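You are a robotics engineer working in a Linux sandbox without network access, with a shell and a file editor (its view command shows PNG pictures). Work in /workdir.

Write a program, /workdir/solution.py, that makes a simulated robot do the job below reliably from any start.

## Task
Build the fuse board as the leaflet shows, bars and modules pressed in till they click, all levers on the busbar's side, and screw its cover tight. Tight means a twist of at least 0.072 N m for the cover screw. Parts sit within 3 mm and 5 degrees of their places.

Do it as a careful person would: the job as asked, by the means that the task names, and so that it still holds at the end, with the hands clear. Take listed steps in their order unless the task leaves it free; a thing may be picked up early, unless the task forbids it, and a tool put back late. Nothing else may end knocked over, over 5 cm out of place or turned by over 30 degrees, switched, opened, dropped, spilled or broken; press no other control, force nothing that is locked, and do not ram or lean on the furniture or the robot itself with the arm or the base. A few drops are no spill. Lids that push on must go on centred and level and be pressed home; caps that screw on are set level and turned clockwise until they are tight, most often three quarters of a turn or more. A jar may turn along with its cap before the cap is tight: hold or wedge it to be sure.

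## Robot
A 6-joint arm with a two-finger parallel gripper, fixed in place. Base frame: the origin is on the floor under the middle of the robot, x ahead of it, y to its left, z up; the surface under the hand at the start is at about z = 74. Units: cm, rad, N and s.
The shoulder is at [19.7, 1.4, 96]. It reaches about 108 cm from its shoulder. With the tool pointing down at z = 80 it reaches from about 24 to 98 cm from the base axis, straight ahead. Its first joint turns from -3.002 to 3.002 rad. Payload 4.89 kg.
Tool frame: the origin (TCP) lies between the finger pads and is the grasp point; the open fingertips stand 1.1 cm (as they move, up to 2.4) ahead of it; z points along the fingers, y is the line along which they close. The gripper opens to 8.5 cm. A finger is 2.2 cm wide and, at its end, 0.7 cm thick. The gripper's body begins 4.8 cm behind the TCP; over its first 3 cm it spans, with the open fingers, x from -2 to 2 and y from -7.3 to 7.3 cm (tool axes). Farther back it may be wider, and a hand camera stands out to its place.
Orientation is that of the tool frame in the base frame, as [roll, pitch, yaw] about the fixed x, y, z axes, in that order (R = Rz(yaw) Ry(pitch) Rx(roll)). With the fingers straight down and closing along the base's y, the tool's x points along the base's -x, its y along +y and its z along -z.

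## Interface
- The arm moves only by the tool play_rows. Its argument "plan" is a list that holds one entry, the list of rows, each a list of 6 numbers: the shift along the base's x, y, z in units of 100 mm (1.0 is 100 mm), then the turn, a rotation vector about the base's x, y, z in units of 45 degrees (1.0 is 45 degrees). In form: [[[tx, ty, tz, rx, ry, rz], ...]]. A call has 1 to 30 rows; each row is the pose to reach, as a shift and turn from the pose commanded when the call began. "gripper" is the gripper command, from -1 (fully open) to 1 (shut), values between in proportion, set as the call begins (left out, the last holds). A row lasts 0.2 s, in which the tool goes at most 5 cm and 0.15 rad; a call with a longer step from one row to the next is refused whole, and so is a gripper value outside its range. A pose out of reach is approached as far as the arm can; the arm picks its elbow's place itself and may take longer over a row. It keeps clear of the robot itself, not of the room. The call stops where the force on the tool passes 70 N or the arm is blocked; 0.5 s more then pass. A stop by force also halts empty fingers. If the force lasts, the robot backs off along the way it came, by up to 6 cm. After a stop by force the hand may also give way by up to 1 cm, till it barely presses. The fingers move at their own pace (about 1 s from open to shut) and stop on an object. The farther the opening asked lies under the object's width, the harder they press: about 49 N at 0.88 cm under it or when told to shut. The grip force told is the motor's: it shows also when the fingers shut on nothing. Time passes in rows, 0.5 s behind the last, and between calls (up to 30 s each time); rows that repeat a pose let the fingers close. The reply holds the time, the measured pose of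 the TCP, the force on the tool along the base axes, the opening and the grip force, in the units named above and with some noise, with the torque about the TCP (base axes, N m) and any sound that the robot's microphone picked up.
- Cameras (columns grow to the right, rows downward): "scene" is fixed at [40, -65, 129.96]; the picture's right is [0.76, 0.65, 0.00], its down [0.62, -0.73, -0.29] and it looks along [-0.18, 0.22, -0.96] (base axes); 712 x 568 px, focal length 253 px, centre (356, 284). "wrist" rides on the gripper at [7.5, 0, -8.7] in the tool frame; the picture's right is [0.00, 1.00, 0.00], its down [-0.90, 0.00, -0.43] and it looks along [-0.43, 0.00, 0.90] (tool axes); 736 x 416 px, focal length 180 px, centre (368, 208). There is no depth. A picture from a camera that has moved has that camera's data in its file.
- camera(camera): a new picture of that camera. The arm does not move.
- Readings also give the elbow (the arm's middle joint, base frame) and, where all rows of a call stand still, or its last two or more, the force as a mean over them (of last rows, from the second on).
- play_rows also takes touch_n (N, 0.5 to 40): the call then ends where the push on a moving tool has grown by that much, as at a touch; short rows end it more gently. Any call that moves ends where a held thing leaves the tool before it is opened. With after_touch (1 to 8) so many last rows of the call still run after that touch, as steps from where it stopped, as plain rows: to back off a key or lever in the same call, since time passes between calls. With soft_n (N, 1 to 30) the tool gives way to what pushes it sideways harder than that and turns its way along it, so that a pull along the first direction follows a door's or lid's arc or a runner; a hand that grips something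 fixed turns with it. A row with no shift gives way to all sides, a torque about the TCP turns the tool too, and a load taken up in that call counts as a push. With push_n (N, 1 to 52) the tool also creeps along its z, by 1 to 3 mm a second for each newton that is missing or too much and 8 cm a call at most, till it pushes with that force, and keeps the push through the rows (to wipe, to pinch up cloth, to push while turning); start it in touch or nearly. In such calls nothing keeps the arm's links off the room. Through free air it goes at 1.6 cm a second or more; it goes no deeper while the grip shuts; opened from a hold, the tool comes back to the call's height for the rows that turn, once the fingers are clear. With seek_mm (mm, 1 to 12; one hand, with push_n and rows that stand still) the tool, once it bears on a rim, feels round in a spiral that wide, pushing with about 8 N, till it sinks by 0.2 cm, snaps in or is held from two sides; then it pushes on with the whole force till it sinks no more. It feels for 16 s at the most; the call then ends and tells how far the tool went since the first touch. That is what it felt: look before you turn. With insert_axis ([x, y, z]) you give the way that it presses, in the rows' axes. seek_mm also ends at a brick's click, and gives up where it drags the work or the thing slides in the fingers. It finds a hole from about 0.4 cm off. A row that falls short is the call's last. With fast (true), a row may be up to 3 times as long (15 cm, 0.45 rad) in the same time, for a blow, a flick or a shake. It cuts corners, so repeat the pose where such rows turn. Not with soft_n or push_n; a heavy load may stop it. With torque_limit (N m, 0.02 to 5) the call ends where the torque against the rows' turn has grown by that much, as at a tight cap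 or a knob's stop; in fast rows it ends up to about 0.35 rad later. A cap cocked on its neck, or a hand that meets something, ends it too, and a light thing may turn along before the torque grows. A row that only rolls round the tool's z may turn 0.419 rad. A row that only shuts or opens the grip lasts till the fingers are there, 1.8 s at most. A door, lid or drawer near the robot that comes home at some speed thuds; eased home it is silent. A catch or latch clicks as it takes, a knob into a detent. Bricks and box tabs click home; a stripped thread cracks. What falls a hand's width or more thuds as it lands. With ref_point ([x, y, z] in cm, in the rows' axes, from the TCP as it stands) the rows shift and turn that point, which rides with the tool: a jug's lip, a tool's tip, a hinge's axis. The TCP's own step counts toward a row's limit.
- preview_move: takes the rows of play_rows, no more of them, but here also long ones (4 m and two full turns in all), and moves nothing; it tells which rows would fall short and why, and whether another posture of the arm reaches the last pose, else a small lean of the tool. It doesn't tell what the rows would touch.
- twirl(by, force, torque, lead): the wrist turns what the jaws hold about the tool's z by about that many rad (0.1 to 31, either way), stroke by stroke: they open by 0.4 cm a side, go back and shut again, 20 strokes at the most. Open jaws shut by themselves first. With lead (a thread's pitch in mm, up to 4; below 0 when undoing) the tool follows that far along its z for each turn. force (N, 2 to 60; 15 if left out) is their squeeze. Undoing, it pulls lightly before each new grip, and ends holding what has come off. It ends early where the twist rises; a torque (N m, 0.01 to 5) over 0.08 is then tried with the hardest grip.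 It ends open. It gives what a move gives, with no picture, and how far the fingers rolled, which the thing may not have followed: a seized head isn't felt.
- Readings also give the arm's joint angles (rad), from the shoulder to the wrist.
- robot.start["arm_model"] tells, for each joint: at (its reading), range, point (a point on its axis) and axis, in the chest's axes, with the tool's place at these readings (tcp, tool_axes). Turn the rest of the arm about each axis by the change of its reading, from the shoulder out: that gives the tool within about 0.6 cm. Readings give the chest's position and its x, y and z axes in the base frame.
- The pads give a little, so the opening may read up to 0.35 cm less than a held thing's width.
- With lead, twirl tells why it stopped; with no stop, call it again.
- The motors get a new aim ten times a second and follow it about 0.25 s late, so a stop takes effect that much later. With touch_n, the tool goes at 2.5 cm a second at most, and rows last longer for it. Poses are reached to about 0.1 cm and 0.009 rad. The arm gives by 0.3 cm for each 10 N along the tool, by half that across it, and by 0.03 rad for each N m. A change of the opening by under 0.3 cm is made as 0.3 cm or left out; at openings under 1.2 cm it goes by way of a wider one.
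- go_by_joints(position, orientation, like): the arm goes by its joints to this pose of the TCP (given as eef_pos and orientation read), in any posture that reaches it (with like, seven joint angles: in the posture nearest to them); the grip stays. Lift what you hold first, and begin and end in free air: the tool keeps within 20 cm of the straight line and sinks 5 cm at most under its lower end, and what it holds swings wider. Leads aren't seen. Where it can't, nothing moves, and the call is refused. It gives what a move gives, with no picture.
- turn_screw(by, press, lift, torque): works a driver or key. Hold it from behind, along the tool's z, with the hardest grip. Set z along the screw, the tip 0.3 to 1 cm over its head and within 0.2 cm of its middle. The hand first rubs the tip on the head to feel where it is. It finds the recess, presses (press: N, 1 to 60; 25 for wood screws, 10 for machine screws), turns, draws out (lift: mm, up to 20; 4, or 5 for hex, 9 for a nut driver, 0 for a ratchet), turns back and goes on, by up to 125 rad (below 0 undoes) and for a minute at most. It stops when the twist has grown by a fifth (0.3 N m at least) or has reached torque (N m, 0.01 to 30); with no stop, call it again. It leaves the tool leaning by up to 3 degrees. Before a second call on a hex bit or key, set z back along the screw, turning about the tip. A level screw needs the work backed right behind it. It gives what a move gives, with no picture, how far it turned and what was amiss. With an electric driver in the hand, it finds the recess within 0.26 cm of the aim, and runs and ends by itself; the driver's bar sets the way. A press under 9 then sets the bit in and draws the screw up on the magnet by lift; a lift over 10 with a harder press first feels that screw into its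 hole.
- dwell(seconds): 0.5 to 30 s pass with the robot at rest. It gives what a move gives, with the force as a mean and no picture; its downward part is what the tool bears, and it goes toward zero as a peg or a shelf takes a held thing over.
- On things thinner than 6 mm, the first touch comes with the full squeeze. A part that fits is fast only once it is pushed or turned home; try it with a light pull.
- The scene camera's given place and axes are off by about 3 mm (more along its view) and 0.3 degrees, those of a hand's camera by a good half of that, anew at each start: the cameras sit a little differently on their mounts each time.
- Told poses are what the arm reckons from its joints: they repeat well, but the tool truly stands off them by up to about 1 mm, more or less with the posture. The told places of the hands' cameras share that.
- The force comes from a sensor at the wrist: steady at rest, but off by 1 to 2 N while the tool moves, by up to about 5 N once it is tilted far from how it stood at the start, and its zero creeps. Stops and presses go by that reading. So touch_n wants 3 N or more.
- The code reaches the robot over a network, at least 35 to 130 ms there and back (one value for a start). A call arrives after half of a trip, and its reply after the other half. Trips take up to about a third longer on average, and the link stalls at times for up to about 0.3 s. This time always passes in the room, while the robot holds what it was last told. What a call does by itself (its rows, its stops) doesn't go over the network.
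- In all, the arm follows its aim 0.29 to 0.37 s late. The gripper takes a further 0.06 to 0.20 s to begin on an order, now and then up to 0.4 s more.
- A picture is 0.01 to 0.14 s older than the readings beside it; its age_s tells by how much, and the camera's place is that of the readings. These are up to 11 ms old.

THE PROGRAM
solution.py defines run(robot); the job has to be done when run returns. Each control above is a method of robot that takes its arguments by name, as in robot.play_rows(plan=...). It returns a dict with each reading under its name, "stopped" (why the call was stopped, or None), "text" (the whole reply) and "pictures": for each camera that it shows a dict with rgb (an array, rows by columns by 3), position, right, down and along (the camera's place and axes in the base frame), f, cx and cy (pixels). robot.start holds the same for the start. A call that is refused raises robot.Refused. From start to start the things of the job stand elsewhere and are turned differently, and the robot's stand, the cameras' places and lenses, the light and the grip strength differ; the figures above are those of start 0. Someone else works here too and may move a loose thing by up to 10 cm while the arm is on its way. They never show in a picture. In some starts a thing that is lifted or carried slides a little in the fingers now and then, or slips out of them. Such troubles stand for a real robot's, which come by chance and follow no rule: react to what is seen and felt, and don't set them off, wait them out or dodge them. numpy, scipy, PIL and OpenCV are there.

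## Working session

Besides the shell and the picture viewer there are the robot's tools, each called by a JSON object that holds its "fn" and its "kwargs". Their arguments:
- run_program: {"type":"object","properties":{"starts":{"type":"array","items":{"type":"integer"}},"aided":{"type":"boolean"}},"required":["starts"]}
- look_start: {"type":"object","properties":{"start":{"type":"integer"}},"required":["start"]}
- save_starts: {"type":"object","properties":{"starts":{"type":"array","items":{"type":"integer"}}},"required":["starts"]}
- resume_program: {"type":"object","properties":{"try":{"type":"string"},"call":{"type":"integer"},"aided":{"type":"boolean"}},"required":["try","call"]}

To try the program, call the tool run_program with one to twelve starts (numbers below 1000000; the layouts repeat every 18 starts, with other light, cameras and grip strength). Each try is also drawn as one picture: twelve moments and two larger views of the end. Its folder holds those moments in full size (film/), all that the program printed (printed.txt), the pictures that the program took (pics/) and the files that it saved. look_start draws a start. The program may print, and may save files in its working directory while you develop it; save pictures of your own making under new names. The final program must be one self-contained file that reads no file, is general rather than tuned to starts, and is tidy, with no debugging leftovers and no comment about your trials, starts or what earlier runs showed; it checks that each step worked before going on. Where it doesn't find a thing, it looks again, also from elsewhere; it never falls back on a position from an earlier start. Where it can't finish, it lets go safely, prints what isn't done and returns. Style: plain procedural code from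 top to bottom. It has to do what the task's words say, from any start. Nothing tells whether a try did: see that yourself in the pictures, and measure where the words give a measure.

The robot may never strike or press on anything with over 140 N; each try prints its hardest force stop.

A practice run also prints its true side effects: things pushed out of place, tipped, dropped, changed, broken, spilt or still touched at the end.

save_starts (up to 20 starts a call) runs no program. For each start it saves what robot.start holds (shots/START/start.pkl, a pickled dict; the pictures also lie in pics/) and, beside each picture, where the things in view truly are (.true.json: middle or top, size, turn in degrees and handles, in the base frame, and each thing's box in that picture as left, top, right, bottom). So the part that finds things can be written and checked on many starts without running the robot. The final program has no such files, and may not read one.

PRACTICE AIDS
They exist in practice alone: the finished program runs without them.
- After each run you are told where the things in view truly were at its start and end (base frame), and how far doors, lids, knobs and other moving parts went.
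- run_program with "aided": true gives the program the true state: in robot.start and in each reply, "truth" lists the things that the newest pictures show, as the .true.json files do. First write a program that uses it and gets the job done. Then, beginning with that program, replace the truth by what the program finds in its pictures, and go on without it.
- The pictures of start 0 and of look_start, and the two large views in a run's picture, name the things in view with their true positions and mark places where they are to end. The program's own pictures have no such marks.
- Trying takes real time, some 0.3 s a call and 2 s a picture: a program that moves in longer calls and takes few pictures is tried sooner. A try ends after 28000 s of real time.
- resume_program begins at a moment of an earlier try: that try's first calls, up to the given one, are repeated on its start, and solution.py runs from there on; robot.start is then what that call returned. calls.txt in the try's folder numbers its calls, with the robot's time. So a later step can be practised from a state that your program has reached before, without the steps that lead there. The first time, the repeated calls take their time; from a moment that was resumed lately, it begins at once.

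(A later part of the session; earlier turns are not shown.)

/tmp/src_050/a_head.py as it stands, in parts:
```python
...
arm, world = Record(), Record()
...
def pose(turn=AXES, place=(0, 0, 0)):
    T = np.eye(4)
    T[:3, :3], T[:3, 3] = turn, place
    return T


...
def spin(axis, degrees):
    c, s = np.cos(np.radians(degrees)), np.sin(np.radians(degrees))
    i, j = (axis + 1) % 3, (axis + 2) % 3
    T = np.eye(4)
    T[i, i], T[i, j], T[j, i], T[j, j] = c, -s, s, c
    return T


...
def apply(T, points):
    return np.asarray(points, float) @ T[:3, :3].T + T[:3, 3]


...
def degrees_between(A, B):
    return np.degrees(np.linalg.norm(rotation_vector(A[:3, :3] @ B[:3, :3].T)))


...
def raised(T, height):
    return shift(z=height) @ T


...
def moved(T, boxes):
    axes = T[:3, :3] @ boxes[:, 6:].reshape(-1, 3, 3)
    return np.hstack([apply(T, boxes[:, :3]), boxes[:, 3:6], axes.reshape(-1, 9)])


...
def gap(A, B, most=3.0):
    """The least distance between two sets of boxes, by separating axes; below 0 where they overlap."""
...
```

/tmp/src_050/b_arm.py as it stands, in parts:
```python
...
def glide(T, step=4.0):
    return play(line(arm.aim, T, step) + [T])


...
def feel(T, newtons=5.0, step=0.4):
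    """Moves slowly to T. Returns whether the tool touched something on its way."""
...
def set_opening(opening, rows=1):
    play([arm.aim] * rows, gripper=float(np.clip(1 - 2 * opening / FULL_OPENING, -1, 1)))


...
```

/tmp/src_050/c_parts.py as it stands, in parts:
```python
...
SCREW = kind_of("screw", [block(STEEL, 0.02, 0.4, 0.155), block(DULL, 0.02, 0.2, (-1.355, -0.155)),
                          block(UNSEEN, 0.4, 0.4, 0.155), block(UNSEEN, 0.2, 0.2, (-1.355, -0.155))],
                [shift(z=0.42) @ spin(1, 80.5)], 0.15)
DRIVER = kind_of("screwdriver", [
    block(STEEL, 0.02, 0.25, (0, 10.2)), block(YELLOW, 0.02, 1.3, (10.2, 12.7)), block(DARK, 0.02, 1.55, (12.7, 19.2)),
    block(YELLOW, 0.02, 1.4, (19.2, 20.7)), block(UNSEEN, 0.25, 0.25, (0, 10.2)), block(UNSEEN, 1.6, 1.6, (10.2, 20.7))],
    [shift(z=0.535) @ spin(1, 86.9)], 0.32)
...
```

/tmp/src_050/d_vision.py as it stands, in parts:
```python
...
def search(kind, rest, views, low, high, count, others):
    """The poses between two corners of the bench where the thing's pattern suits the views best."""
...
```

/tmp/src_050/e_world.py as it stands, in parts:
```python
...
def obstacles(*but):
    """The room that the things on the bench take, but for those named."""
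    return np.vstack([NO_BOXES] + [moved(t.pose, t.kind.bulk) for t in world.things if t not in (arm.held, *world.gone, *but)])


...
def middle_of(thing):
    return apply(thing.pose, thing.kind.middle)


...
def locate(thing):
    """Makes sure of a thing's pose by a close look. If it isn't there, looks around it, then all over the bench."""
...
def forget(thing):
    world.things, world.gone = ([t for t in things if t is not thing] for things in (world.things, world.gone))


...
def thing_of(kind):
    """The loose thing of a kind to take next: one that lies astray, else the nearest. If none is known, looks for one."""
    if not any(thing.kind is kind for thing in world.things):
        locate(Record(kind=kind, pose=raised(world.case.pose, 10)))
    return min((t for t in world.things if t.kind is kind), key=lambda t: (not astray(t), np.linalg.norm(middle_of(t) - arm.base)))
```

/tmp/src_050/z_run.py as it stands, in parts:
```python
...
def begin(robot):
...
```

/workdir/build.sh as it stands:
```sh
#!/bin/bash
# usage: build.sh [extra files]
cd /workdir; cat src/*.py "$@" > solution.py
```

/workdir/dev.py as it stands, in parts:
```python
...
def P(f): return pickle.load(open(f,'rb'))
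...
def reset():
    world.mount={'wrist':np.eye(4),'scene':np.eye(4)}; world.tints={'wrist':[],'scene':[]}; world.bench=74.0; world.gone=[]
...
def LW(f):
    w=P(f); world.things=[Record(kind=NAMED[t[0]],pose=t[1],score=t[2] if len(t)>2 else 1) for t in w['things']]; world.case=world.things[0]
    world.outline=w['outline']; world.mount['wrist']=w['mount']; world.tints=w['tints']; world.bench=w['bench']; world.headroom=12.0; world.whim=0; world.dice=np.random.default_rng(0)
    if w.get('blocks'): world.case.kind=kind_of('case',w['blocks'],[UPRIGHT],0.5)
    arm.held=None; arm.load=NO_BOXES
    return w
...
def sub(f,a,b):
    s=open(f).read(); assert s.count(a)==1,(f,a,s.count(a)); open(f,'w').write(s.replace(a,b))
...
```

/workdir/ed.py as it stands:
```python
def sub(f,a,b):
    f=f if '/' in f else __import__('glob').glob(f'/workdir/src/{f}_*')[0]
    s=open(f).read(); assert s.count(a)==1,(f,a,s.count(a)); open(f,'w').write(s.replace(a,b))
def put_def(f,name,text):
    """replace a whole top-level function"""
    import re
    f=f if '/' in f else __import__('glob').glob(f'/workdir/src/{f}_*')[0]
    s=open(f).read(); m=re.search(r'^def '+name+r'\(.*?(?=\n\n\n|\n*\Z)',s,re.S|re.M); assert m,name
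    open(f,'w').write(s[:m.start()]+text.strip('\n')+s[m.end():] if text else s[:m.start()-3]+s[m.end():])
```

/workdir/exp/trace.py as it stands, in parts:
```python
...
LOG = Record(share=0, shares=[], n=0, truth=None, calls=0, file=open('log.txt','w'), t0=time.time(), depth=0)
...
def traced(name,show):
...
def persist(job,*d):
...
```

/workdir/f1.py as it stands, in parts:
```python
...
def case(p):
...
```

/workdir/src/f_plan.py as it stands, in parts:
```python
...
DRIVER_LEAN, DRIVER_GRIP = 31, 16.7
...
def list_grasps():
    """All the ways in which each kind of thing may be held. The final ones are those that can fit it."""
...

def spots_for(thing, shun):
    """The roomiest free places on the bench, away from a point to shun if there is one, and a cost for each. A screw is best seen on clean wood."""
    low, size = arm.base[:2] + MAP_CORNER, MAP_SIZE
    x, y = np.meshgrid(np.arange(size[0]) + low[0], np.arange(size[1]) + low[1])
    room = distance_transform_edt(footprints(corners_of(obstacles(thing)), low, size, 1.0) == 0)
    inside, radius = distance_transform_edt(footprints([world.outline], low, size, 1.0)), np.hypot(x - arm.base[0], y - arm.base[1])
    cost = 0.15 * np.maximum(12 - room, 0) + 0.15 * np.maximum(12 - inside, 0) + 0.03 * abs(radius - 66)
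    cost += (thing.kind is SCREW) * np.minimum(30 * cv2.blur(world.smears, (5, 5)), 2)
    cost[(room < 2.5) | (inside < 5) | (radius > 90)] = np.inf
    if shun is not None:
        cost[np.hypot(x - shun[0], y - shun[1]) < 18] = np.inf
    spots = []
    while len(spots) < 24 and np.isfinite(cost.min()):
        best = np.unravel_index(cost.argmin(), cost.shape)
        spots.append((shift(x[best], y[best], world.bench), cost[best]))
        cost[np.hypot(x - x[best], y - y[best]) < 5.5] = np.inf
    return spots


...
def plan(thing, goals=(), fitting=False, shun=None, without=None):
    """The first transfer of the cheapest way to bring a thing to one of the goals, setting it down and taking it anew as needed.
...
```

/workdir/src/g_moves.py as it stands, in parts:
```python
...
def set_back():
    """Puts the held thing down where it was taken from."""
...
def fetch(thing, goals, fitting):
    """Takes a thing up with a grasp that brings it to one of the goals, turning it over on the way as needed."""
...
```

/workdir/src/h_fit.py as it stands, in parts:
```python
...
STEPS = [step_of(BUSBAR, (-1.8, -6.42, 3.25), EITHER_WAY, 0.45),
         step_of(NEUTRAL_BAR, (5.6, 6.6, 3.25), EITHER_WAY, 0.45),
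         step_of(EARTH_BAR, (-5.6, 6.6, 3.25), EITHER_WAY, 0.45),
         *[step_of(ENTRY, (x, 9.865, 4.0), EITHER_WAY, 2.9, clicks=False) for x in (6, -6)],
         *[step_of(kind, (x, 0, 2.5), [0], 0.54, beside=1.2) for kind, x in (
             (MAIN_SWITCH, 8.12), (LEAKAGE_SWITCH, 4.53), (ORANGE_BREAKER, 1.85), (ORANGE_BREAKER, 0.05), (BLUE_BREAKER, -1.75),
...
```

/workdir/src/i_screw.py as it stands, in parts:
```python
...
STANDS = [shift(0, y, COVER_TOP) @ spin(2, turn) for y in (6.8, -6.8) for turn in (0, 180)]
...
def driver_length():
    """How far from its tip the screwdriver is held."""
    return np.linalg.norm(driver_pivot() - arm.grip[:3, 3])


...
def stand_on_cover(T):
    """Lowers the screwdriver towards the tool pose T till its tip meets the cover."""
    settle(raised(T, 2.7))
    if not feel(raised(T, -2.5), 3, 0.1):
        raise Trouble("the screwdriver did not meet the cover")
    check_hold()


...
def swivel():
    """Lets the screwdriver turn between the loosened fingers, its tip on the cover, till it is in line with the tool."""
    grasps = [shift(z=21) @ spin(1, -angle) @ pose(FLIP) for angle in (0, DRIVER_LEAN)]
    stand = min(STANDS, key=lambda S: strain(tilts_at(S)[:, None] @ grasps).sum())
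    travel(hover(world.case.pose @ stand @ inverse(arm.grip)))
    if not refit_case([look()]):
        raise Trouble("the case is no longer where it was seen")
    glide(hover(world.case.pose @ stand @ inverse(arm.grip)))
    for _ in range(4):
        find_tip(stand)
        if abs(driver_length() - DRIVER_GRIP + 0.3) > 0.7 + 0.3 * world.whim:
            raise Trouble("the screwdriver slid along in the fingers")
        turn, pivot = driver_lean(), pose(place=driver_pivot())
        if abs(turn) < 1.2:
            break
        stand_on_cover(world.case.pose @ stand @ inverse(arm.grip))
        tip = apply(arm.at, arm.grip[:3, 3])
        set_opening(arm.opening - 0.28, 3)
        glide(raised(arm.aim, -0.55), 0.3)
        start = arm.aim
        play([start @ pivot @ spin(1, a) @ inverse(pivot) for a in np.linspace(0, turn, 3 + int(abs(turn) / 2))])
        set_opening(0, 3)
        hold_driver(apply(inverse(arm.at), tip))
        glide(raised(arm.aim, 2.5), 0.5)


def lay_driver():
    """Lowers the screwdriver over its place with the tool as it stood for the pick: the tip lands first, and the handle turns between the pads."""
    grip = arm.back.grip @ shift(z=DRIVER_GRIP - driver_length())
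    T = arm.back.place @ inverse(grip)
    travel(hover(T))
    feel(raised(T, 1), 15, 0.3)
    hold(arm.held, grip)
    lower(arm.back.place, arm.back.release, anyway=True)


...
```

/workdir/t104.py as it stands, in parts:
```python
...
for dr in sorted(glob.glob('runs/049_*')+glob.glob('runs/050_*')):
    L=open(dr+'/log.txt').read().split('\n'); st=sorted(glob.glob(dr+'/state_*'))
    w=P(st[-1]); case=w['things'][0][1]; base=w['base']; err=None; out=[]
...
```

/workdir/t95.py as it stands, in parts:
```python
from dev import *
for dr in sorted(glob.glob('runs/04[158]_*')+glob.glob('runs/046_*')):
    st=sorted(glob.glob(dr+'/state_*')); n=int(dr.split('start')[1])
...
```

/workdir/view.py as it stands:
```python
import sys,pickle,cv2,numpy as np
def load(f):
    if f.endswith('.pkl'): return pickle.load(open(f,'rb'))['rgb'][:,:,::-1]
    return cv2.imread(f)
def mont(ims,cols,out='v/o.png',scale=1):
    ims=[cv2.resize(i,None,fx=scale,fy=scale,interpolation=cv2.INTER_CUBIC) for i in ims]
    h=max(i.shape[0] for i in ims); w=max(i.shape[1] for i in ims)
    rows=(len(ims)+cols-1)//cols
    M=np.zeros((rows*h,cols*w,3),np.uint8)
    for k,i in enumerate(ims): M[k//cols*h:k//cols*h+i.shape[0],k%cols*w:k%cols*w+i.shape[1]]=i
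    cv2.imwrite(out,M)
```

```bash
cd /workdir && for r in runs/04[5-9]_* runs/050_*; do o=$(grep -h "find_tip\|swivel" $r/log.txt 2>/dev/null| grep " len " | grep -v swivel | awk '{for(i=1;i<=NF;i++) if($i=="len") printf "%s/%s ", $(i-1),$(i+1)}'); [ -n "$o" ] && echo "$(basename $r): $o"; done | cut -c1-220
```

```text
049_start126: 30.5/16.86 0.5/16.62 1.0/16.57 4.0/16.91 29.6/16.75 30.8/16.73 
049_start128: 30.8/16.79 -0.1/16.51 0.3/17.17 0.1/17.18 -0.8/17.34 2.3/17.53 1.3/17.87 -0.1/17.69 -0.3/17.65 -0.7/17.62 1.4/17.60 0.3/17.53 -0.2/17.52 -0.2/17.51 1.8/17.91 28.2/17.44 32.2/17.51 30.7/17.58 
049_start130: 30.5/17.06 0.3/16.68 0.6/16.68 0.5/16.58 31.1/16.97 
049_start136: 30.4/16.82 0.4/16.62 0.8/16.59 0.8/16.56 30.5/16.50 
049_start140: 30.2/16.87 2.4/16.74 0.4/16.75 1.7/16.72 1.0/16.72 1.3/16.70 0.9/16.70 0.7/16.68 31.4/16.60 
050_start137: 24.5/16.85 0.6/17.10 2.0/17.89 0.9/18.14 
050_start138: 30.2/16.17 -0.1/16.00 0.1/15.95 2.2/15.71 0.3/15.69 0.7/15.63 31.9/15.11 
050_start139: 23.5/16.34 30.3/16.29 0.4/15.95 1.4/15.63 1.2/15.62 1.9/14.90 0.6/14.88 0.4/14.88 0.6/14.87 30.9/14.89 
050_start141: 30.3/16.34 0.3/16.10 0.7/16.05 1.1/16.04 30.9/15.84 
050_start144: 30.7/16.27 0.6/16.06 2.0/15.22 0.9/15.20 2.0/14.18 
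050_start145: 30.6/16.26 0.2/16.07 0.7/16.04 1.2/16.00 30.9/15.80 
050_start146: 29.9/16.17 0.2/15.98 0.3/15.96 0.7/15.89 30.6/15.67 
050_start148: 30.2/16.37 0.1/16.23 1.8/15.12 -0.8/14.71 -0.8/14.18 -0.0/14.13 -0.0/14.12 
050_start149: 30.6/16.44 0.2/16.24 0.2/17.16 0.2/17.16 0.3/17.17 0.4/17.53 0.5/17.53 0.7/17.88 30.3/17.59 30.4/16.32 0.1/16.11 1.3/15.40 30.7/15.21 
```

```bash
cd /workdir && cat > /tmp/e2.py <<'EOF'
import sys; sys.path.insert(0,'/workdir')
from ed import *
sub('i','if abs(driver_length() - DRIVER_GRIP + 0.3) > 0.7 + 0.3 * world.whim:','if driver_length() > DRIVER_GRIP + 0.7 + 0.2 * world.whim:')
sub('i','the screwdriver slid along in the fingers','the screwdriver is sliding out of the fingers')
sub('i','''    feel(raised(T, 1), 15, 0.3)
''','''    if feel(raised(T, 1), 6, 0.3):
        set_opening(arm.opening - 0.28, 3)
        feel(raised(T, 1), 15, 0.3)
''')
sub('f','''    cost = 0.15 * np.maximum(12 - room, 0) + 0.15 * np.maximum(12 - inside, 0) + 0.03 * abs(radius - 66)
''','''    cost = 0.15 * np.maximum(12 - room, 0) + 0.15 * np.maximum(20 - inside, 0) + 0.03 * abs(radius - 66)
''')
EOF
python3 /tmp/e2.py; ./build.sh; sed -n 1,40p dev.py | cut -c1-220; grep -l "layouts()" t*.py | tail -3
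```

```text
import glob,pickle,sys,time
import numpy as np
src=''.join(open(f).read() for f in sorted(glob.glob('/workdir/src/*.py')))
exec(compile(src,'solution','exec'),globals())
from view import mont
world.misses=[]; world.screw_shift=0.08; arm.barred=[]; world.smears=np.zeros((200,120),np.float32); arm.aim=np.eye(4); arm.base=np.array([6,0,96.]); world.bench=74.0; arm.load=NO_BOXES; arm.held=None
RUNS={int(d.split('start')[1])%18:d for d in sorted(glob.glob('/workdir/runs/02[12]_start*')) if len(glob.glob(d+'/snap_c*'))}
KIND={'fuse board case':CASE,'fuse board cover':COVER,'busbar':BUSBAR,'cable entry':ENTRY,'blanking module':BLANK,'earth bar':EARTH_BAR,'neutral bar':NEUTRAL_BAR,'main switch':MAIN_SWITCH,'earth leakage switch':LEAKAGE_S
def P(f): return pickle.load(open(f,'rb'))
def V(f,cam='wrist'):
    d=P(f) if isinstance(f,str) else f
    arm.at=pose(Rotation.from_euler('xyz',d['orientation']).as_matrix(),d['eef_pos']); arm.opening=d.get('opening',d.get('gripper_width',8.5))
    return view_of(cam,d['pictures'][cam] if 'pictures' in d else d)
def reset():
    world.mount={'wrist':np.eye(4),'scene':np.eye(4)}; world.tints={'wrist':[],'scene':[]}; world.bench=74.0; world.gone=[]
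reset()
PAL=np.array([(60,110,150),(0,140,255),(0,0,255),(0,255,255),(0,255,0),(255,80,0),(255,255,255),(120,0,120),(0,0,0),(0,150,150),(0,0,0),(0,0,0)],np.float32)
def show(v):
    S=np.stack(v.shades,-1).astype(np.float32)/255
    return np.uint8(np.clip(S@PAL,0,255)*(0.4+0.6*(v.weight>0))[...,None])
def bgr(v): return np.uint8(np.clip(v.rgb,0,255))[:,:,::-1].copy()
def overlay(v,kind,T,others=NO_BOXES,s=4,pad=10):
    pts=apply(T,kind.points); uv=project(v,pts); seen=in_sight(v,pts,np.vstack([moved(T,kind.boxes),others]))
    im=cv2.resize(bgr(v),None,fx=s,fy=s,interpolation=cv2.INTER_CUBIC)
    for u in uv[seen]: cv2.circle(im,(int(((u[0]+.5)*s-.5)*16),int(((u[1]+.5)*s-.5)*16)),14,(255,0,255),-1,cv2.LINE_AA,4)
    lo=np.maximum((uv.min(0)-pad)*s,0).astype(int); hi=((uv.max(0)+pad)*s).astype(int)
    return im[lo[1]:hi[1],lo[0]:hi[0]]
def LV(f,mount=True):
    d=P(f); d['rgb']=cv2.imdecode(d['png'],1); arm.at=d['at']; arm.opening=d['opening']; arm.load=d['load']
    if mount: world.mount['wrist']=d['mount']
    v=view_of(d['cam'],d); v.d=d; return v
def LS(dr):
    s=P(dr+'/start.pkl'); arm.base=np.array(s['chest position'])+6*np.array(s['chest axes'][0]); arm.load=NO_BOXES
    return s,[V(s,c) for c in s['pictures']]
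NAMED={k.name:k for k,_ in STOCK}
def LW(f):
    w=P(f); world.things=[Record(kind=NAMED[t[0]],pose=t[1],score=t[2] if len(t)>2 else 1) for t in w['things']]; world.case=world.things[0]
    world.outline=w['outline']; world.mount['wrist']=w['mount']; world.tints=w['tints']; world.bench=w['bench']; world.headroom=12.0; world.whim=0; world.dice=np.random.default_rng(0)
    if w.get('blocks'): world.case.kind=kind_of('case',w['blocks'],[UPRIGHT],0.5)
    arm.held=None; arm.load=NO_BOXES
```

```bash
cd /workdir && cat > t106.py <<'EOF'
from dev import *
import os
list_grasps()
old=open('/tmp/src_050/f_plan.py').read()
import re
oldf=re.search(r'^def spots_for.*?(?=\n\n\n)',old,re.S|re.M).group(0).replace('def spots_for','def spots_old'); exec(oldf)
spots_new=spots_for
seen=set()
for dr in sorted(glob.glob('runs/050_*')+glob.glob('runs/048_*')+glob.glob('runs/046_*'),reverse=True):
    n=int(dr.split('start')[1])%18
    st=sorted(glob.glob(dr+'/state_*'))
    if n in seen or not st: continue
    seen.add(n); reset(); w=LW(st[0]); arm.base=P(st[0])['base']; out=[]
    for name,f in (('old',spots_old),('new',spots_new)):
        spots_for=f; LW(st[0]); row=[]
        for step in STEPS[:-2]:
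            t=thing_of(step.kind); T0=t.pose; k=0; ins=[]
            for k in range(1,6):
                tr=plan(t,[world.case.pose@step.site@spin(2,a) for a in step.turns],True)
                if not tr: ins.append('X'); break
                if tr.last: break
                t.pose=tr.place; ins.append('%.0f/%.0f'%(cv2.pointPolygonTest(world.outline,tuple(tr.place[:2,3]),True),gap(moved(t.pose,t.kind.bulk),obstacles(t),20)))
            row+=ins; forget(t)
        print(n,name,len(row),' '.join(row),flush=True)
EOF
time python3 t106.py
```

```text
5 old 14 29/4 22/5 29/4 24/2 23/2 24/3 23/2 23/4 19/2 29/2 23/2 25/8 20/10 20/11
5 new 14 29/4 22/5 29/4 24/2 23/2 24/3 23/2 23/4 19/2 29/2 23/2 25/8 20/10 20/11
4 old 8 8/9 14/4 13/5 14/5 13/4 31/3 19/2 20/13
4 new 8 8/9 14/4 13/5 14/5 13/4 31/3 19/2 20/13
2 old 9 20/2 20/3 20/2 20/3 20/2 22/3 24/5 19/2 20/12
2 new 9 20/2 20/3 20/2 20/3 20/2 22/3 24/5 19/2 20/12
1 old 7 13/5 19/4 20/2 19/4 20/3 24/11 25/13
1 new 7 13/5 19/4 20/2 19/4 20/3 24/11 25/13
0 old 7 11/5 12/7 20/3 15/6 19/3 20/10 20/10
0 new 7 11/5 12/7 20/3 15/6 19/3 20/10 20/10
16 old 10 29/5 30/2 14/2 30/2 14/2 30/5 30/3 31/3 30/2 22/12
16 new 10 29/5 30/2 14/2 30/2 14/2 30/5 30/3 31/3 30/2 22/12
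15 old 9 16/2 29/4 28/4 29/4 23/2 33/2 28/7 24/10 25/12
15 new 9 16/2 29/4 28/4 29/4 23/2 33/2 28/7 24/10 25/12
13 old 7 19/2 15/4 15/4 32/4 34/4 34/4 32/9
13 new 7 19/2 15/4 15/4 32/4 34/4 34/4 32/9
12 old 10 20/5 19/2 20/3 10/4 10/4 22/2 20/2 19/2 20/6 20/12
12 new 10 20/5 19/2 20/3 10/4 10/4 22/2 20/2 19/2 20/6 20/12
11 old 12 23/2 16/4 24/3 15/2 24/3 15/2 30/2 23/2 31/2 23/2 24/8 21/10
11 new 12 23/2 16/4 24/3 15/2 24/3 15/2 30/2 23/2 31/2 23/2 24/8 21/10
3 old 12 33/2 10/2 11/5 34/6 11/5 18/6 22/4 18/7 18/7 20/12 20/9 20/11
3 new 12 33/2 10/2 11/5 34/6 11/5 18/6 22/4 18/7 18/7 20/12 20/9 20/11
17 old 11 28/4 24/4 30/2 5/9 23/3 5/8 23/3 30/3 21/4 23/2 20/11
17 new 11 28/4 24/4 30/2 5/9 23/3 5/8 23/3 30/3 21/4 23/2 20/11
14 old 8 16/5 20/4 19/4 20/4 19/3 33/5 18/3 33/5
14 new 8 16/5 20/4 19/4 20/4 19/3 33/5 18/3 33/5
10 old 10 14/2 7/8 20/2 9/5 20/3 14/3 20/2 19/10 19/9 19/10
10 new 10 14/2 7/8 20/2 9/5 20/3 14/3 20/2 19/10 19/9 19/10
9 old 8 27/5 26/3 26/6 26/7 28/3 19/2 19/2 20/11
9 new 8 27/5 26/3 26/6 26/7 28/3 19/2 19/2 20/11
8 old 7 21/4 21/4 21/4 21/4 21/3 19/8 20/10
8 new 7 21/4 21/4 21/4 21/4 21/3 19/8 20/10
6 old 8 14/2 33/3 20/4 33/3 20/4 19/3 20/9 20/11
6 new 8 14/2 33/3 20/4 33/3 20/4 19/3 20/9 20/11
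7 old 7 23/5 23/2 23/4 19/4 33/2 23/2 29/11
7 new 7 23/5 23/2 23/4 19/4 33/2 23/2 29/11
real	5m54.868s
user	5m38.322s
sys	0m9.916s
```

```bash
cd /workdir && sed -i 's/; exec(oldf)/; import dev; exec(oldf,dev.__dict__); dev.spots_for=dev.spots_old/; s/(("old".*//; s/for name,f in .*/for name,f in (("old",0),):/' t106.py && time python3 t106.py
```

```text
5 old 14 29/4 11/3 23/2 3/5 23/2 3/7 4/5 23/4 5/2 23/2 23/2 25/8 19/9 19/10
4 old 8 12/7 8/3 12/6 13/5 9/3 12/3 12/6 20/13
2 old 9 4/7 4/9 4/7 4/9 13/3 22/3 24/5 16/2 20/12
1 old 7 12/4 8/8 7/8 20/4 20/3 24/11 25/13
0 old 7 4/6 11/7 13/3 10/7 13/3 15/10 15/11
16 old 10 4/10 10/4 5/9 4/7 5/9 5/8 5/8 9/2 5/8 22/12
15 old 9 11/4 29/4 28/4 29/4 7/6 33/2 28/7 24/10 25/12
13 old 7 12/6 11/7 11/7 12/6 34/4 34/4 32/9
12 old 10 12/6 11/4 12/4 11/3 11/4 14/3 11/4 11/8 11/8 12/9
11 old 12 13/2 15/3 24/3 11/4 24/3 11/4 7/7 23/2 7/8 23/3 24/8 21/10
3 old 12 33/2 10/2 11/5 3/6 10/2 12/5 15/4 12/5 12/7 11/9 14/8 11/10
17 old 11 10/3 6/10 10/3 5/8 6/7 6/8 6/9 6/8 3/6 6/8 6/10
14 old 8 11/8 18/5 13/7 12/8 10/7 33/5 12/8 13/7
10 old 10 6/8 3/7 4/8 3/7 4/8 14/3 11/3 12/9 14/9 12/11
9 old 7 8/8 14/2 7/6 8/5 12/3 11/3 19/12
8 old 7 21/4 21/4 21/4 21/4 21/3 15/11 22/10
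6 old 8 6/9 12/7 18/3 12/7 18/3 18/3 15/9 15/11
7 old 6 14/5 23/4 10/8 33/2 23/2 29/11
real	1m41.793s
user	1m37.044s
sys	0m4.434s
```

```bash
cd /workdir && cat > exp/lay.py <<'EOF'


traced('lay_driver',lambda r:'done')
def lay_test(k):
    locate(world.case)
    fetch(thing_of(DRIVER), [raised(world.case.pose @ stand, 3) for stand in STANDS], True)
    swivel()
    if k == 1:
        stand_on_cover(raised(arm.aim, -2.5))
        set_opening(arm.opening - 0.28, 3)
        feel(raised(arm.aim, -3.5), 25)
        set_opening(0, 3)
        glide(raised(arm.aim, 4), 0.5)
        swivel()
    LOG.verbose = 1
    set_back()
    LOG.verbose = 0
    d = thing_of(DRIVER); T = d.pose
    locate(d)
    print('laid', k, 'off', (middle_of(d) - apply(T, DRIVER.middle)).round(1), 'home', round(float(np.linalg.norm(middle_of(d) - apply(world.home, DRIVER.middle))), 1), round(degrees_between(d.pose, world.home)))


def run(robot):
    begin(robot)
    jobs = [(survey,)]
    for step in STEPS[-3:]:
        jobs += [(picture_case,), (set_screw if step.kind is SCREW else install, step)]
    jobs += [(picture_case,), (lay_test, 0), (lay_test, 1), (put_back,)]
    while jobs and persist(*jobs[0]):
        del jobs[0]
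    print('left', len(jobs))
LOG.limit = 2400
EOF
./build.sh exp/trace.py exp/lay.py && python3 -c "import solution"
```

```text
(no output)
```

{"fn": "run_program", "kwargs": {"starts": [137,142,144,148,139], "aided": true}}

```text
start 137: the program ran to its end; ended at 1112 s after 455 calls; force stops 0; side effects: none; picture: runs/051_start137/film.png
truly, at the start (base frame, cm): fuse board case middle [63.4, -35.5, 77.7], turned -135.0 degrees; cable entry middle [44.9, -30.2, 75.7], turned 119.0 degrees; cable entry middle [94.0, 8.0, 75.7], turned -126.0 degrees; fuse board cover middle [93.4, -17.3, 75.3], turned -143.0 degrees; earth bar middle [40.4, -38.5, 74.6], turned 127.0 degrees; neutral bar middle [33.9, -82.2, 74.6], turned 63.0 degrees; busbar middle [48.4, -49.5, 74.6], turned -63.0 degrees; main switch middle [23.6, -55.5, 75.8], turned -49.0 degrees; earth leakage switch middle [66.8, -57.2, 75.8], turned 117.0 degrees; orange lever breaker middle [34.1, -63.8, 77.9], turned -139.0 degrees; orange lever breaker middle [48.2, -61.2, 77.9], turned -107.0 degrees; blue lever breaker middle [37.6, -50.8, 77.9], turned -118.0 degrees; blue lever breaker middle [41.7, -73.9, 77.9], turned -136.0 degrees; green lever breaker middle [45.1, -68.8, 77.9], turned -157.0 degrees; green lever breaker middle [37.0, -57.9, 77.9], turned -137.0 degrees; blanking module middle [59.8, -15.9, 74.9], turned -124.0 degrees
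truly, at the end (base frame, cm): fuse board case middle [63.4, -35.5, 77.7], turned -135.0 degrees; cable entry middle [44.9, -30.2, 75.7], turned 119.0 degrees; cable entry middle [94.0, 8.0, 75.7], turned -126.0 degrees; fuse board cover middle [63.4, -35.5, 81.9], turned -135.0 degrees; earth bar middle [40.4, -38.5, 74.6], turned 127.0 degrees; neutral bar middle [33.9, -82.2, 74.6], turned 63.0 degrees; busbar middle [48.4, -49.5, 74.6], turned -63.0 degrees; main switch middle [23.6, -55.5, 75.8], turned -49.0 degrees; earth leakage switch middle [66.8, -57.2, 75.8], turned 117.0 degrees; orange lever breaker middle [34.1, -63.8, 77.9], turned -139.0 degrees; orange lever breaker middle [48.2, -61.2, 77.9], turned -107.0 degrees; blue lever breaker middle [37.6, -50.8, 77.9], turned -118.0 degrees; blue lever breaker middle [41.7, -73.9, 77.9], turned -136.0 degrees; green lever breaker middle [45.1, -68.8, 77.9], turned -157.0 degrees; green lever breaker middle [37.0, -57.9, 77.9], turned -137.0 degrees; blanking module middle [59.8, -15.9, 74.9], turned -124.0 degrees
laid 0 off [-0.2 -0.2 -0. ] home 9.8 150
laid 1 off [-0.2 -0.4 -0. ] home 9.6 150
left 0

start 142: the program ran to its end; ended at 1126 s after 448 calls; force stops 0; side effects: none; picture: runs/051_start142/film.png
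truly, at the start (base frame, cm): fuse board case middle [53.5, -42.9, 77.7], turned 37.0 degrees; cable entry middle [29.2, -35.3, 75.7], turned 2.0 degrees; cable entry middle [61.7, -6.9, 75.7], turned -47.0 degrees; fuse board cover middle [81.0, -21.5, 75.3], turned -129.0 degrees; earth bar middle [14.4, -54.1, 74.6], turned 21.0 degrees; neutral bar middle [25.6, -48.8, 74.6], turned -24.0 degrees; busbar middle [37.2, -35.1, 74.6], turned 48.0 degrees; main switch middle [17.2, -77.6, 75.8], turned 81.0 degrees; earth leakage switch middle [45.0, -80.8, 75.8], turned -61.0 degrees; orange lever breaker middle [11.6, -63.1, 77.9], turned -123.0 degrees; orange lever breaker middle [36.4, -58.2, 77.9], turned -154.0 degrees; blue lever breaker middle [29.8, -62.0, 77.9], turned -140.0 degrees; blue lever breaker middle [31.9, -81.1, 77.9], turned -159.0 degrees; green lever breaker middle [41.7, -69.0, 77.9], turned -149.0 degrees; green lever breaker middle [26.8, -68.7, 77.9], turned -113.0 degrees; blanking module middle [56.7, -10.2, 74.9], turned -9.0 degrees
truly, at the end (base frame, cm): fuse board case middle [53.6, -42.9, 77.7], turned 37.0 degrees; cable entry middle [29.2, -35.3, 75.7], turned 2.0 degrees; cable entry middle [61.7, -6.9, 75.7], turned -47.0 degrees; fuse board cover middle [53.6, -42.9, 81.9], turned 37.0 degrees; earth bar middle [14.4, -54.1, 74.6], turned 21.0 degrees; neutral bar middle [25.6, -48.8, 74.6], turned -24.0 degrees; busbar middle [37.2, -35.1, 74.6], turned 48.0 degrees; main switch middle [17.2, -77.6, 75.8], turned 81.0 degrees; earth leakage switch middle [45.0, -80.8, 75.8], turned -61.0 degrees; orange lever breaker middle [11.6, -63.1, 77.9], turned -123.0 degrees; orange lever breaker middle [36.4, -58.2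, 77.9], turned -154.0 degrees; blue lever breaker middle [29.8, -62.0, 77.9], turned -140.0 degrees; blue lever breaker middle [31.9, -81.1, 77.9], turned -159.0 degrees; green lever breaker middle [41.7, -69.0, 77.9], turned -149.0 degrees; green lever breaker middle [26.8, -68.7, 77.9], turned -113.0 degrees; blanking module middle [56.7, -10.2, 74.9], turned -9.0 degrees
Trouble: the fingers missed the screw.
laid 0 off [ 0.2  0.1 -0. ] home 0.1 3
laid 1 off [ 0.3 -0.2 -0. ] home 0.4 7
left 0

start 144: the program ran to its end; ended at 1695 s after 690 calls; force stops 0; side effects: none; picture: runs/051_start144/film.png
truly, at the start (base frame, cm): fuse board case middle [63.1, -48.6, 77.7], turned 126.0 degrees; cable entry middle [54.0, -28.2, 75.7], turned -23.0 degrees; cable entry middle [68.0, -10.4, 75.7], turned 38.0 degrees; fuse board cover middle [85.8, -29.3, 75.3], turned -132.0 degrees; earth bar middle [20.3, -69.7, 74.6], turned 73.0 degrees; neutral bar middle [14.8, -64.8, 74.6], turned 39.0 degrees; busbar middle [45.0, -35.2, 75.3], turned -138.0 degrees; main switch middle [32.8, -51.8, 75.8], turned 105.0 degrees; earth leakage switch middle [32.7, -86.7, 75.8], turned -102.0 degrees; orange lever breaker middle [30.7, -67.8, 77.9], turned -133.0 degrees; orange lever breaker middle [43.0, -59.6, 77.9], turned -122.0 degrees; blue lever breaker middle [52.2, -62.1, 77.9], turned -132.0 degrees; blue lever breaker middle [44.4, -71.5, 77.9], turned -148.0 degrees; green lever breaker middle [48.7, -84.2, 77.9], turned -166.0 degrees; green lever breaker middle [37.9, -63.2, 77.9], turned -145.0 degrees; blanking module middle [65.5, -23.0, 74.9], turned 29.0 degrees
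truly, at the end (base frame, cm): fuse board case middle [63.1, -48.6, 77.7], turned 126.0 degrees; cable entry middle [54.0, -28.2, 75.7], turned -23.0 degrees; cable entry middle [68.0, -10.4, 75.7], turned 38.0 degrees; fuse board cover middle [63.1, -48.5, 81.9], turned 126.0 degrees; earth bar middle [20.3, -69.7, 74.6], turned 73.0 degrees; neutral bar middle [14.8, -64.8, 74.6], turned 39.0 degrees; busbar middle [45.0, -35.2, 75.3], turned -138.0 degrees; main switch middle [32.8, -51.8, 75.8], turned 105.0 degrees; earth leakage switch middle [32.7, -86.7, 75.8], turned -102.0 degrees; orange lever breaker middle [30.7, -67.8, 77.9], turned -133.0 degrees; orange lever breaker middle [43.0, -59.6, 77.9], turned -122.0 degrees; blue lever breaker middle [52.2, -62.1, 77.9], turned -132.0 degrees; blue lever breaker middle [44.4, -71.5, 77.9], turned -148.0 degrees; green lever breaker middle [48.7, -84.2, 77.9], turned -166.0 degrees; green lever breaker middle [37.9, -63.2, 77.9], turned -145.0 degrees; blanking module middle [65.5, -23.0, 74.9], turned 29.0 degrees
Trouble: the screwdriver slipped.
Trouble: the fingers missed the screwdriver.
Trouble: the fingers missed the screwdriver.
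Trouble: the fingers missed the screwdriver.
Trouble: the fingers missed the screwdriver.
laid 0 off [-0.   0.1 -0. ] home 7.7 168
Trouble: the fingers missed the screwdriver.
Trouble: the fingers missed the screwdriver.
Trouble: the fingers missed the screwdriver.
Trouble: the fingers missed the screwdriver.
Trouble: the fingers missed the screwdriver.
laid 1 off [ 0.3 -0.2 -0. ] home 8.0 164
left 0

start 148: the program ran to its end; ended at 1100 s after 447 calls; force stops 0; side effects: none; picture: runs/051_start148/film.png
truly, at the start (base frame, cm): fuse board case middle [65.4, -38.3, 77.7], turned -134.0 degrees; cable entry middle [45.1, -35.2, 75.7], turned -117.0 degrees; cable entry middle [52.3, -23.3, 75.7], turned 178.0 degrees; fuse board cover middle [91.9, -19.6, 75.3], turned -138.0 degrees; earth bar middle [19.9, -64.3, 74.6], turned 5.0 degrees; neutral bar middle [55.7, -77.4, 74.6], turned -55.0 degrees; busbar middle [33.8, -48.7, 74.6], turned -159.0 degrees; main switch middle [52.5, -53.6, 77.9], turned 52.0 degrees; earth leakage switch middle [58.4, -67.5, 75.8], turned -57.0 degrees; orange lever breaker middle [29.8, -67.5, 77.9], turned -132.0 degrees; orange lever breaker middle [48.0, -58.6, 77.9], turned -134.0 degrees; blue lever breaker middle [41.2, -58.2, 77.9], turned -132.0 degrees; blue lever breaker middle [36.8, -76.9, 77.9], turned -101.0 degrees; green lever breaker middle [45.3, -67.8, 77.9], turned -140.0 degrees; green lever breaker middle [34.3, -63.4, 77.9], turned -131.0 degrees; blanking module middle [58.2, -17.7, 74.9], turned -130.0 degrees
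truly, at the end (base frame, cm): fuse board case middle [65.3, -38.3, 77.7], turned -134.0 degrees; cable entry middle [45.1, -35.2, 75.7], turned -117.0 degrees; cable entry middle [52.3, -23.3, 75.7], turned 178.0 degrees; fuse board cover middle [65.4, -38.3, 81.9], turned -134.0 degrees; earth bar middle [19.9, -64.3, 74.6], turned 5.0 degrees; neutral bar middle [55.7, -77.4, 74.6], turned -55.0 degrees; busbar middle [33.8, -48.7, 74.6], turned -159.0 degrees; main switch middle [52.5, -53.6, 77.9], turned 52.0 degrees; earth leakage switch middle [58.4, -67.5, 75.8], turned -57.0 degrees; orange lever breaker middle [29.8, -67.5, 77.9], turned -132.0 degrees; orange lever breaker middle [48.0, -58.6, 77.9], turned -134.0 degrees; blue lever breaker middle [41.2, -58.2, 77.9], turned -132.0 degrees; blue lever breaker middle [36.8, -76.9, 77.9], turned -101.0 degrees; green lever breaker middle [45.3, -67.8, 77.9], turned -140.0 degrees; green lever breaker middle [34.3, -63.4, 77.9], turned -131.0 degrees; blanking module middle [58.2, -17.7, 74.9], turned -130.0 degrees
laid 0 off [-0.  -0.1 -0. ] home 6.3 151
laid 1 off [-0.1  0.4 -0. ] home 6.1 151
left 0

start 139: the program ran to its end; ended at 1597 s after 619 calls; force stops 0; side effects: none; picture: runs/051_start139/film.png
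truly, at the start (base frame, cm): fuse board case middle [73.0, -11.0, 77.7], turned -42.0 degrees; cable entry middle [44.5, -16.7, 75.7], turned -26.0 degrees; cable entry middle [48.5, -10.6, 75.7], turned 22.0 degrees; fuse board cover middle [108.6, 9.0, 75.3], turned -140.0 degrees; earth bar middle [63.3, -28.1, 74.6], turned -11.0 degrees; neutral bar middle [32.1, -46.4, 74.6], turned -105.0 degrees; busbar middle [37.8, -13.7, 74.6], turned 43.0 degrees; main switch middle [53.7, -21.9, 75.8], turned 60.0 degrees; earth leakage switch middle [67.2, -56.8, 75.8], turned -113.0 degrees; orange lever breaker middle [31.7, -29.1, 77.9], turned -136.0 degrees; orange lever breaker middle [56.0, -35.3, 77.9], turned -157.0 degrees; blue lever breaker middle [41.2, -23.0, 77.9], turned -153.0 degrees; blue lever breaker middle [48.9, -45.5, 77.9], turned -136.0 degrees; green lever breaker middle [54.1, -41.2, 77.9], turned -129.0 degrees; green lever breaker middle [42.2, -34.8, 77.9], turned -144.0 degrees; blanking module middle [74.4, 14.1, 74.9], turned 50.0 degrees
truly, at the end (base frame, cm): fuse board case middle [73.0, -11.0, 77.7], turned -42.0 degrees; cable entry middle [44.5, -16.7, 75.7], turned -26.0 degrees; cable entry middle [48.5, -10.6, 75.7], turned 22.0 degrees; fuse board cover middle [73.0, -10.9, 81.9], turned -42.0 degrees; earth bar middle [63.3, -28.1, 74.6], turned -11.0 degrees; neutral bar middle [32.1, -46.4, 74.6], turned -105.0 degrees; busbar middle [37.8, -13.7, 74.6], turned 43.0 degrees; main switch middle [53.7, -21.9, 75.8], turned 60.0 degrees; earth leakage switch middle [67.2, -56.8, 75.8], turned -113.0 degrees; orange lever breaker middle [31.7, -29.1, 77.9], turned -136.0 degrees; orange lever breaker middle [56.0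, -35.3, 77.9], turned -157.0 degrees; blue lever breaker middle [41.2, -23.0, 77.9], turned -153.0 degrees; blue lever breaker middle [48.9, -45.5, 77.9], turned -136.0 degrees; green lever breaker middle [54.1, -41.2, 77.9], turned -129.0 degrees; green lever breaker middle [42.2, -34.8, 77.9], turned -144.0 degrees; blanking module middle [74.4, 14.1, 74.9], turned 50.0 degrees
Trouble: the cover slipped.
laid 0 off [-0.3 -0.1 -0. ] home 85.3 150
Trouble: the screwdriver did not meet the cover.
laid 1 off [-0.4 -0.2 -0. ] home 87.9 151
left 0
```

```bash
cd /workdir; for r in 051_start137 051_start148; do echo == $r; grep -B14 "lay_driver done" runs/$r/log.txt | sed 's/  */ /g; s/; the comm.*//; s/stopped in row//' | grep -v "album\|find case" | cut -c1-130; done | head -64
```

```text
== 051_start137
 316 . [ 88.06 -14.4 96.38] F [ 0.59 0.97 -0.98] w 3.2 None []
 317 . [ 88.06 -14.37 87.45] F [ 1.3 1.6 -0.5] w 3.2 None []
 318 . [ 88.06 -14.4 83.88] F [1.7 2.3 0. ] w 3.2  15: the force on the tool changed by as much as was asked
 318 touch 6.49 over aim; z 9.88 F [1.7 2.3 0. ]
 319 . [ 88.05 -14.4 83.93] F [1.18 1.8 0.3 ] w 3.2 None []
 320 . [ 88.06 -14.43 77.43] F [1. 1.3 1.5] w 3.2 None []
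 321 . [ 88.04 -14.44 77.22] F [1.2 1.1 0.8] w 3.2 None []
 322 . [ 88.03 -14.35 76.53] F [1.2 1.2 0.1] w 3.2  13: the force on the tool changed by as much as was asked
 322 touch 0.74 over aim; z 2.53 F [1.2 1.2 0.1]
 323 . [ 88.03 -14.35 76.54] F [ 0.6 1.1 -0.4] w 3.2 None []
 324 . [ 88.03 -14.35 76.54] F [ 0.9 1.18 -0.39] w 3.2 None []
 325 . [ 88.03 -14.35 76.53] F [ 0.96 1.34 -0.03] w 4.83 None []
 326 . [ 88.06 -14.4 78.58] F [ 1.1 1.5 -0.3] w 4.83 None []
 327 . [ 88.05 -14.37 88.13] F [ 0.8 1.4 -0.6] w 4.83 None []
 327 lay_driver done
--
 414 . [ 88.02 -14.1 96.32] F [ 1.19 1.4 -0.9 ] w 3.2 None []
 415 . [ 88.04 -14.09 87.43] F [ 1. 1.6 -0.8] w 3.2 None []
 416 . [ 87.97 -14.1 83.93] F [ 1.6 1.6 -1.3] w 3.17  15: the force on the tool changed by as much as was asked
 416 touch 6.56 over aim; z 9.93 F [ 1.6 1.6 -1.3]
 417 . [ 87.99 -14.12 83.94] F [ 1.6 1.3 -0.47] w 3.17 None []
 418 . [ 87.97 -14.11 77.31] F [ 1.2 1.5 -0.1] w 3.2 None []
 419 . [ 87.98 -14.11 77.14] F [ 1.4 1. -0.1] w 3.2 None []
 420 . [ 87.95 -14.11 76.4 ] F [1.2 0.8 0.9] w 3.2  12: the force on the tool changed by as much as was asked
 420 touch 0.63 over aim; z 2.4 F [1.2 0.8 0.9]
 421 . [ 87.95 -14.1 76.49] F [ 1.4 0.8 -0.5] w 3.2 None []
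 422 . [ 87.96 -14.1 76.48] F [ 1.31 0.97 -0.54] w 3.2 None []
 423 . [ 87.96 -14.1 76.48] F [1.27 0.97 0.15] w 4.83 None []
 424 . [ 87.98 -14.11 78.5 ] F [ 1.5 1.6 -0.4] w 4.83 None []
 425 . [ 87.95 -14.12 88.15] F [ 1.4 1.8 -0.5] w 4.83 None []
 425 lay_driver done
== 051_start148
 306 . [ 88.27 -14.45 96.39] F [ 1.06 -0.16 -1.73] w 3.21 None []
 307 . [ 88.28 -14.4 87.48] F [ 1. 0.3 -1.6] w 3.21 None []
 308 . [ 88.23 -14.42 83.94] F [ 1.6 -0.4 -0.2] w 3.21  15: the force on the tool changed by as much as was asked
 308 touch 6.53 over aim; z 9.94 F [ 1.6 -0.4 -0.2]
 309 . [ 88.21 -14.41 83.95] F [ 0.9 0.2 -0.03] w 3.21 None []
 310 . [ 88.15 -14.44 77.48] F [ 1.6 -0.2 -0.2] w 3.21 None []
 311 . [ 88.17 -14.36 77.23] F [ 0.7 -0.4 0. ] w 3.21 None []
 312 . [ 88.2 -14.47 76.64] F [ 1.1 0.6 -0.4] w 3.21  11: the force on the tool changed by as much as was asked
 312 touch 0.83 over aim; z 2.64 F [ 1.1 0.6 -0.4]
 313 . [ 88.2 -14.47 76.64] F [ 1.1 0.5 -0.3] w 3.21 None []
 314 . [ 88.21 -14.47 76.64] F [ 1.16 0.51 -0.37] w 3.21 None []
 315 . [ 88.2 -14.35 76.65] F [ 1. 0.26 -1.07] w 4.83 None []
 316 . [ 88.21 -14.4 78.62] F [ 0.8 0. -1.4] w 4.83 None []
 317 . [ 88.21 -14.4 88.14] F [ 0.6 0.5 -1.4] w 4.83 None []
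 317 lay_driver done
--
 405 . [ 88.11 -14.3 96.38] F [ 1.4 0.33 -2.63] w 3.21 None []
 406 . [ 88.12 -14.26 87.52] F [ 1. 0.7 -1.5] w 3.21 None []
 407 . [ 88.13 -14.27 83.58] F [1.8 0.3 0.2] w 3.21  16: the force on the tool changed by as much as was asked
 407 touch 6.15 over aim; z 9.58 F [1.8 0.3 0.2]
 408 . [ 88.15 -14.28 83.53] F [ 1.28 0.07 -0.16] w 3.21 None []
 409 . [ 88.09 -14.27 77.38] F [ 0.7 -0.1 -0.2] w 3.21 None []
 410 . [ 88.09 -14.28 77.21] F [ 0.6 -0.9 -0.3] w 3.21 None []
 411 . [ 88.08 -14.31 76.6 ] F [ 1.4 0.3 -0.9] w 3.21  11: the force on the tool changed by as much as was asked
 411 touch 0.77 over aim; z 2.6 F [ 1.4 0.3 -0.9]
 412 . [ 88.08 -14.3 76.64] F [ 1.2 0.8 -0.3] w 3.21 None []
 413 . [ 88.08 -14.3 76.64] F [ 1.25 0.56 -0.57] w 3.21 None []
 414 . [ 88.08 -14.3 76.65] F [ 1.19 0.46 -1.01] w 4.83 None []
 415 . [ 88.1 -14.29 78.59] F [ 1.5 0.8 -1.1] w 4.83 None []
 416 . [ 88.15 -14.2 88.11] F [ 1.2 1. -1.1] w 4.83 None []
 416 lay_driver done
```

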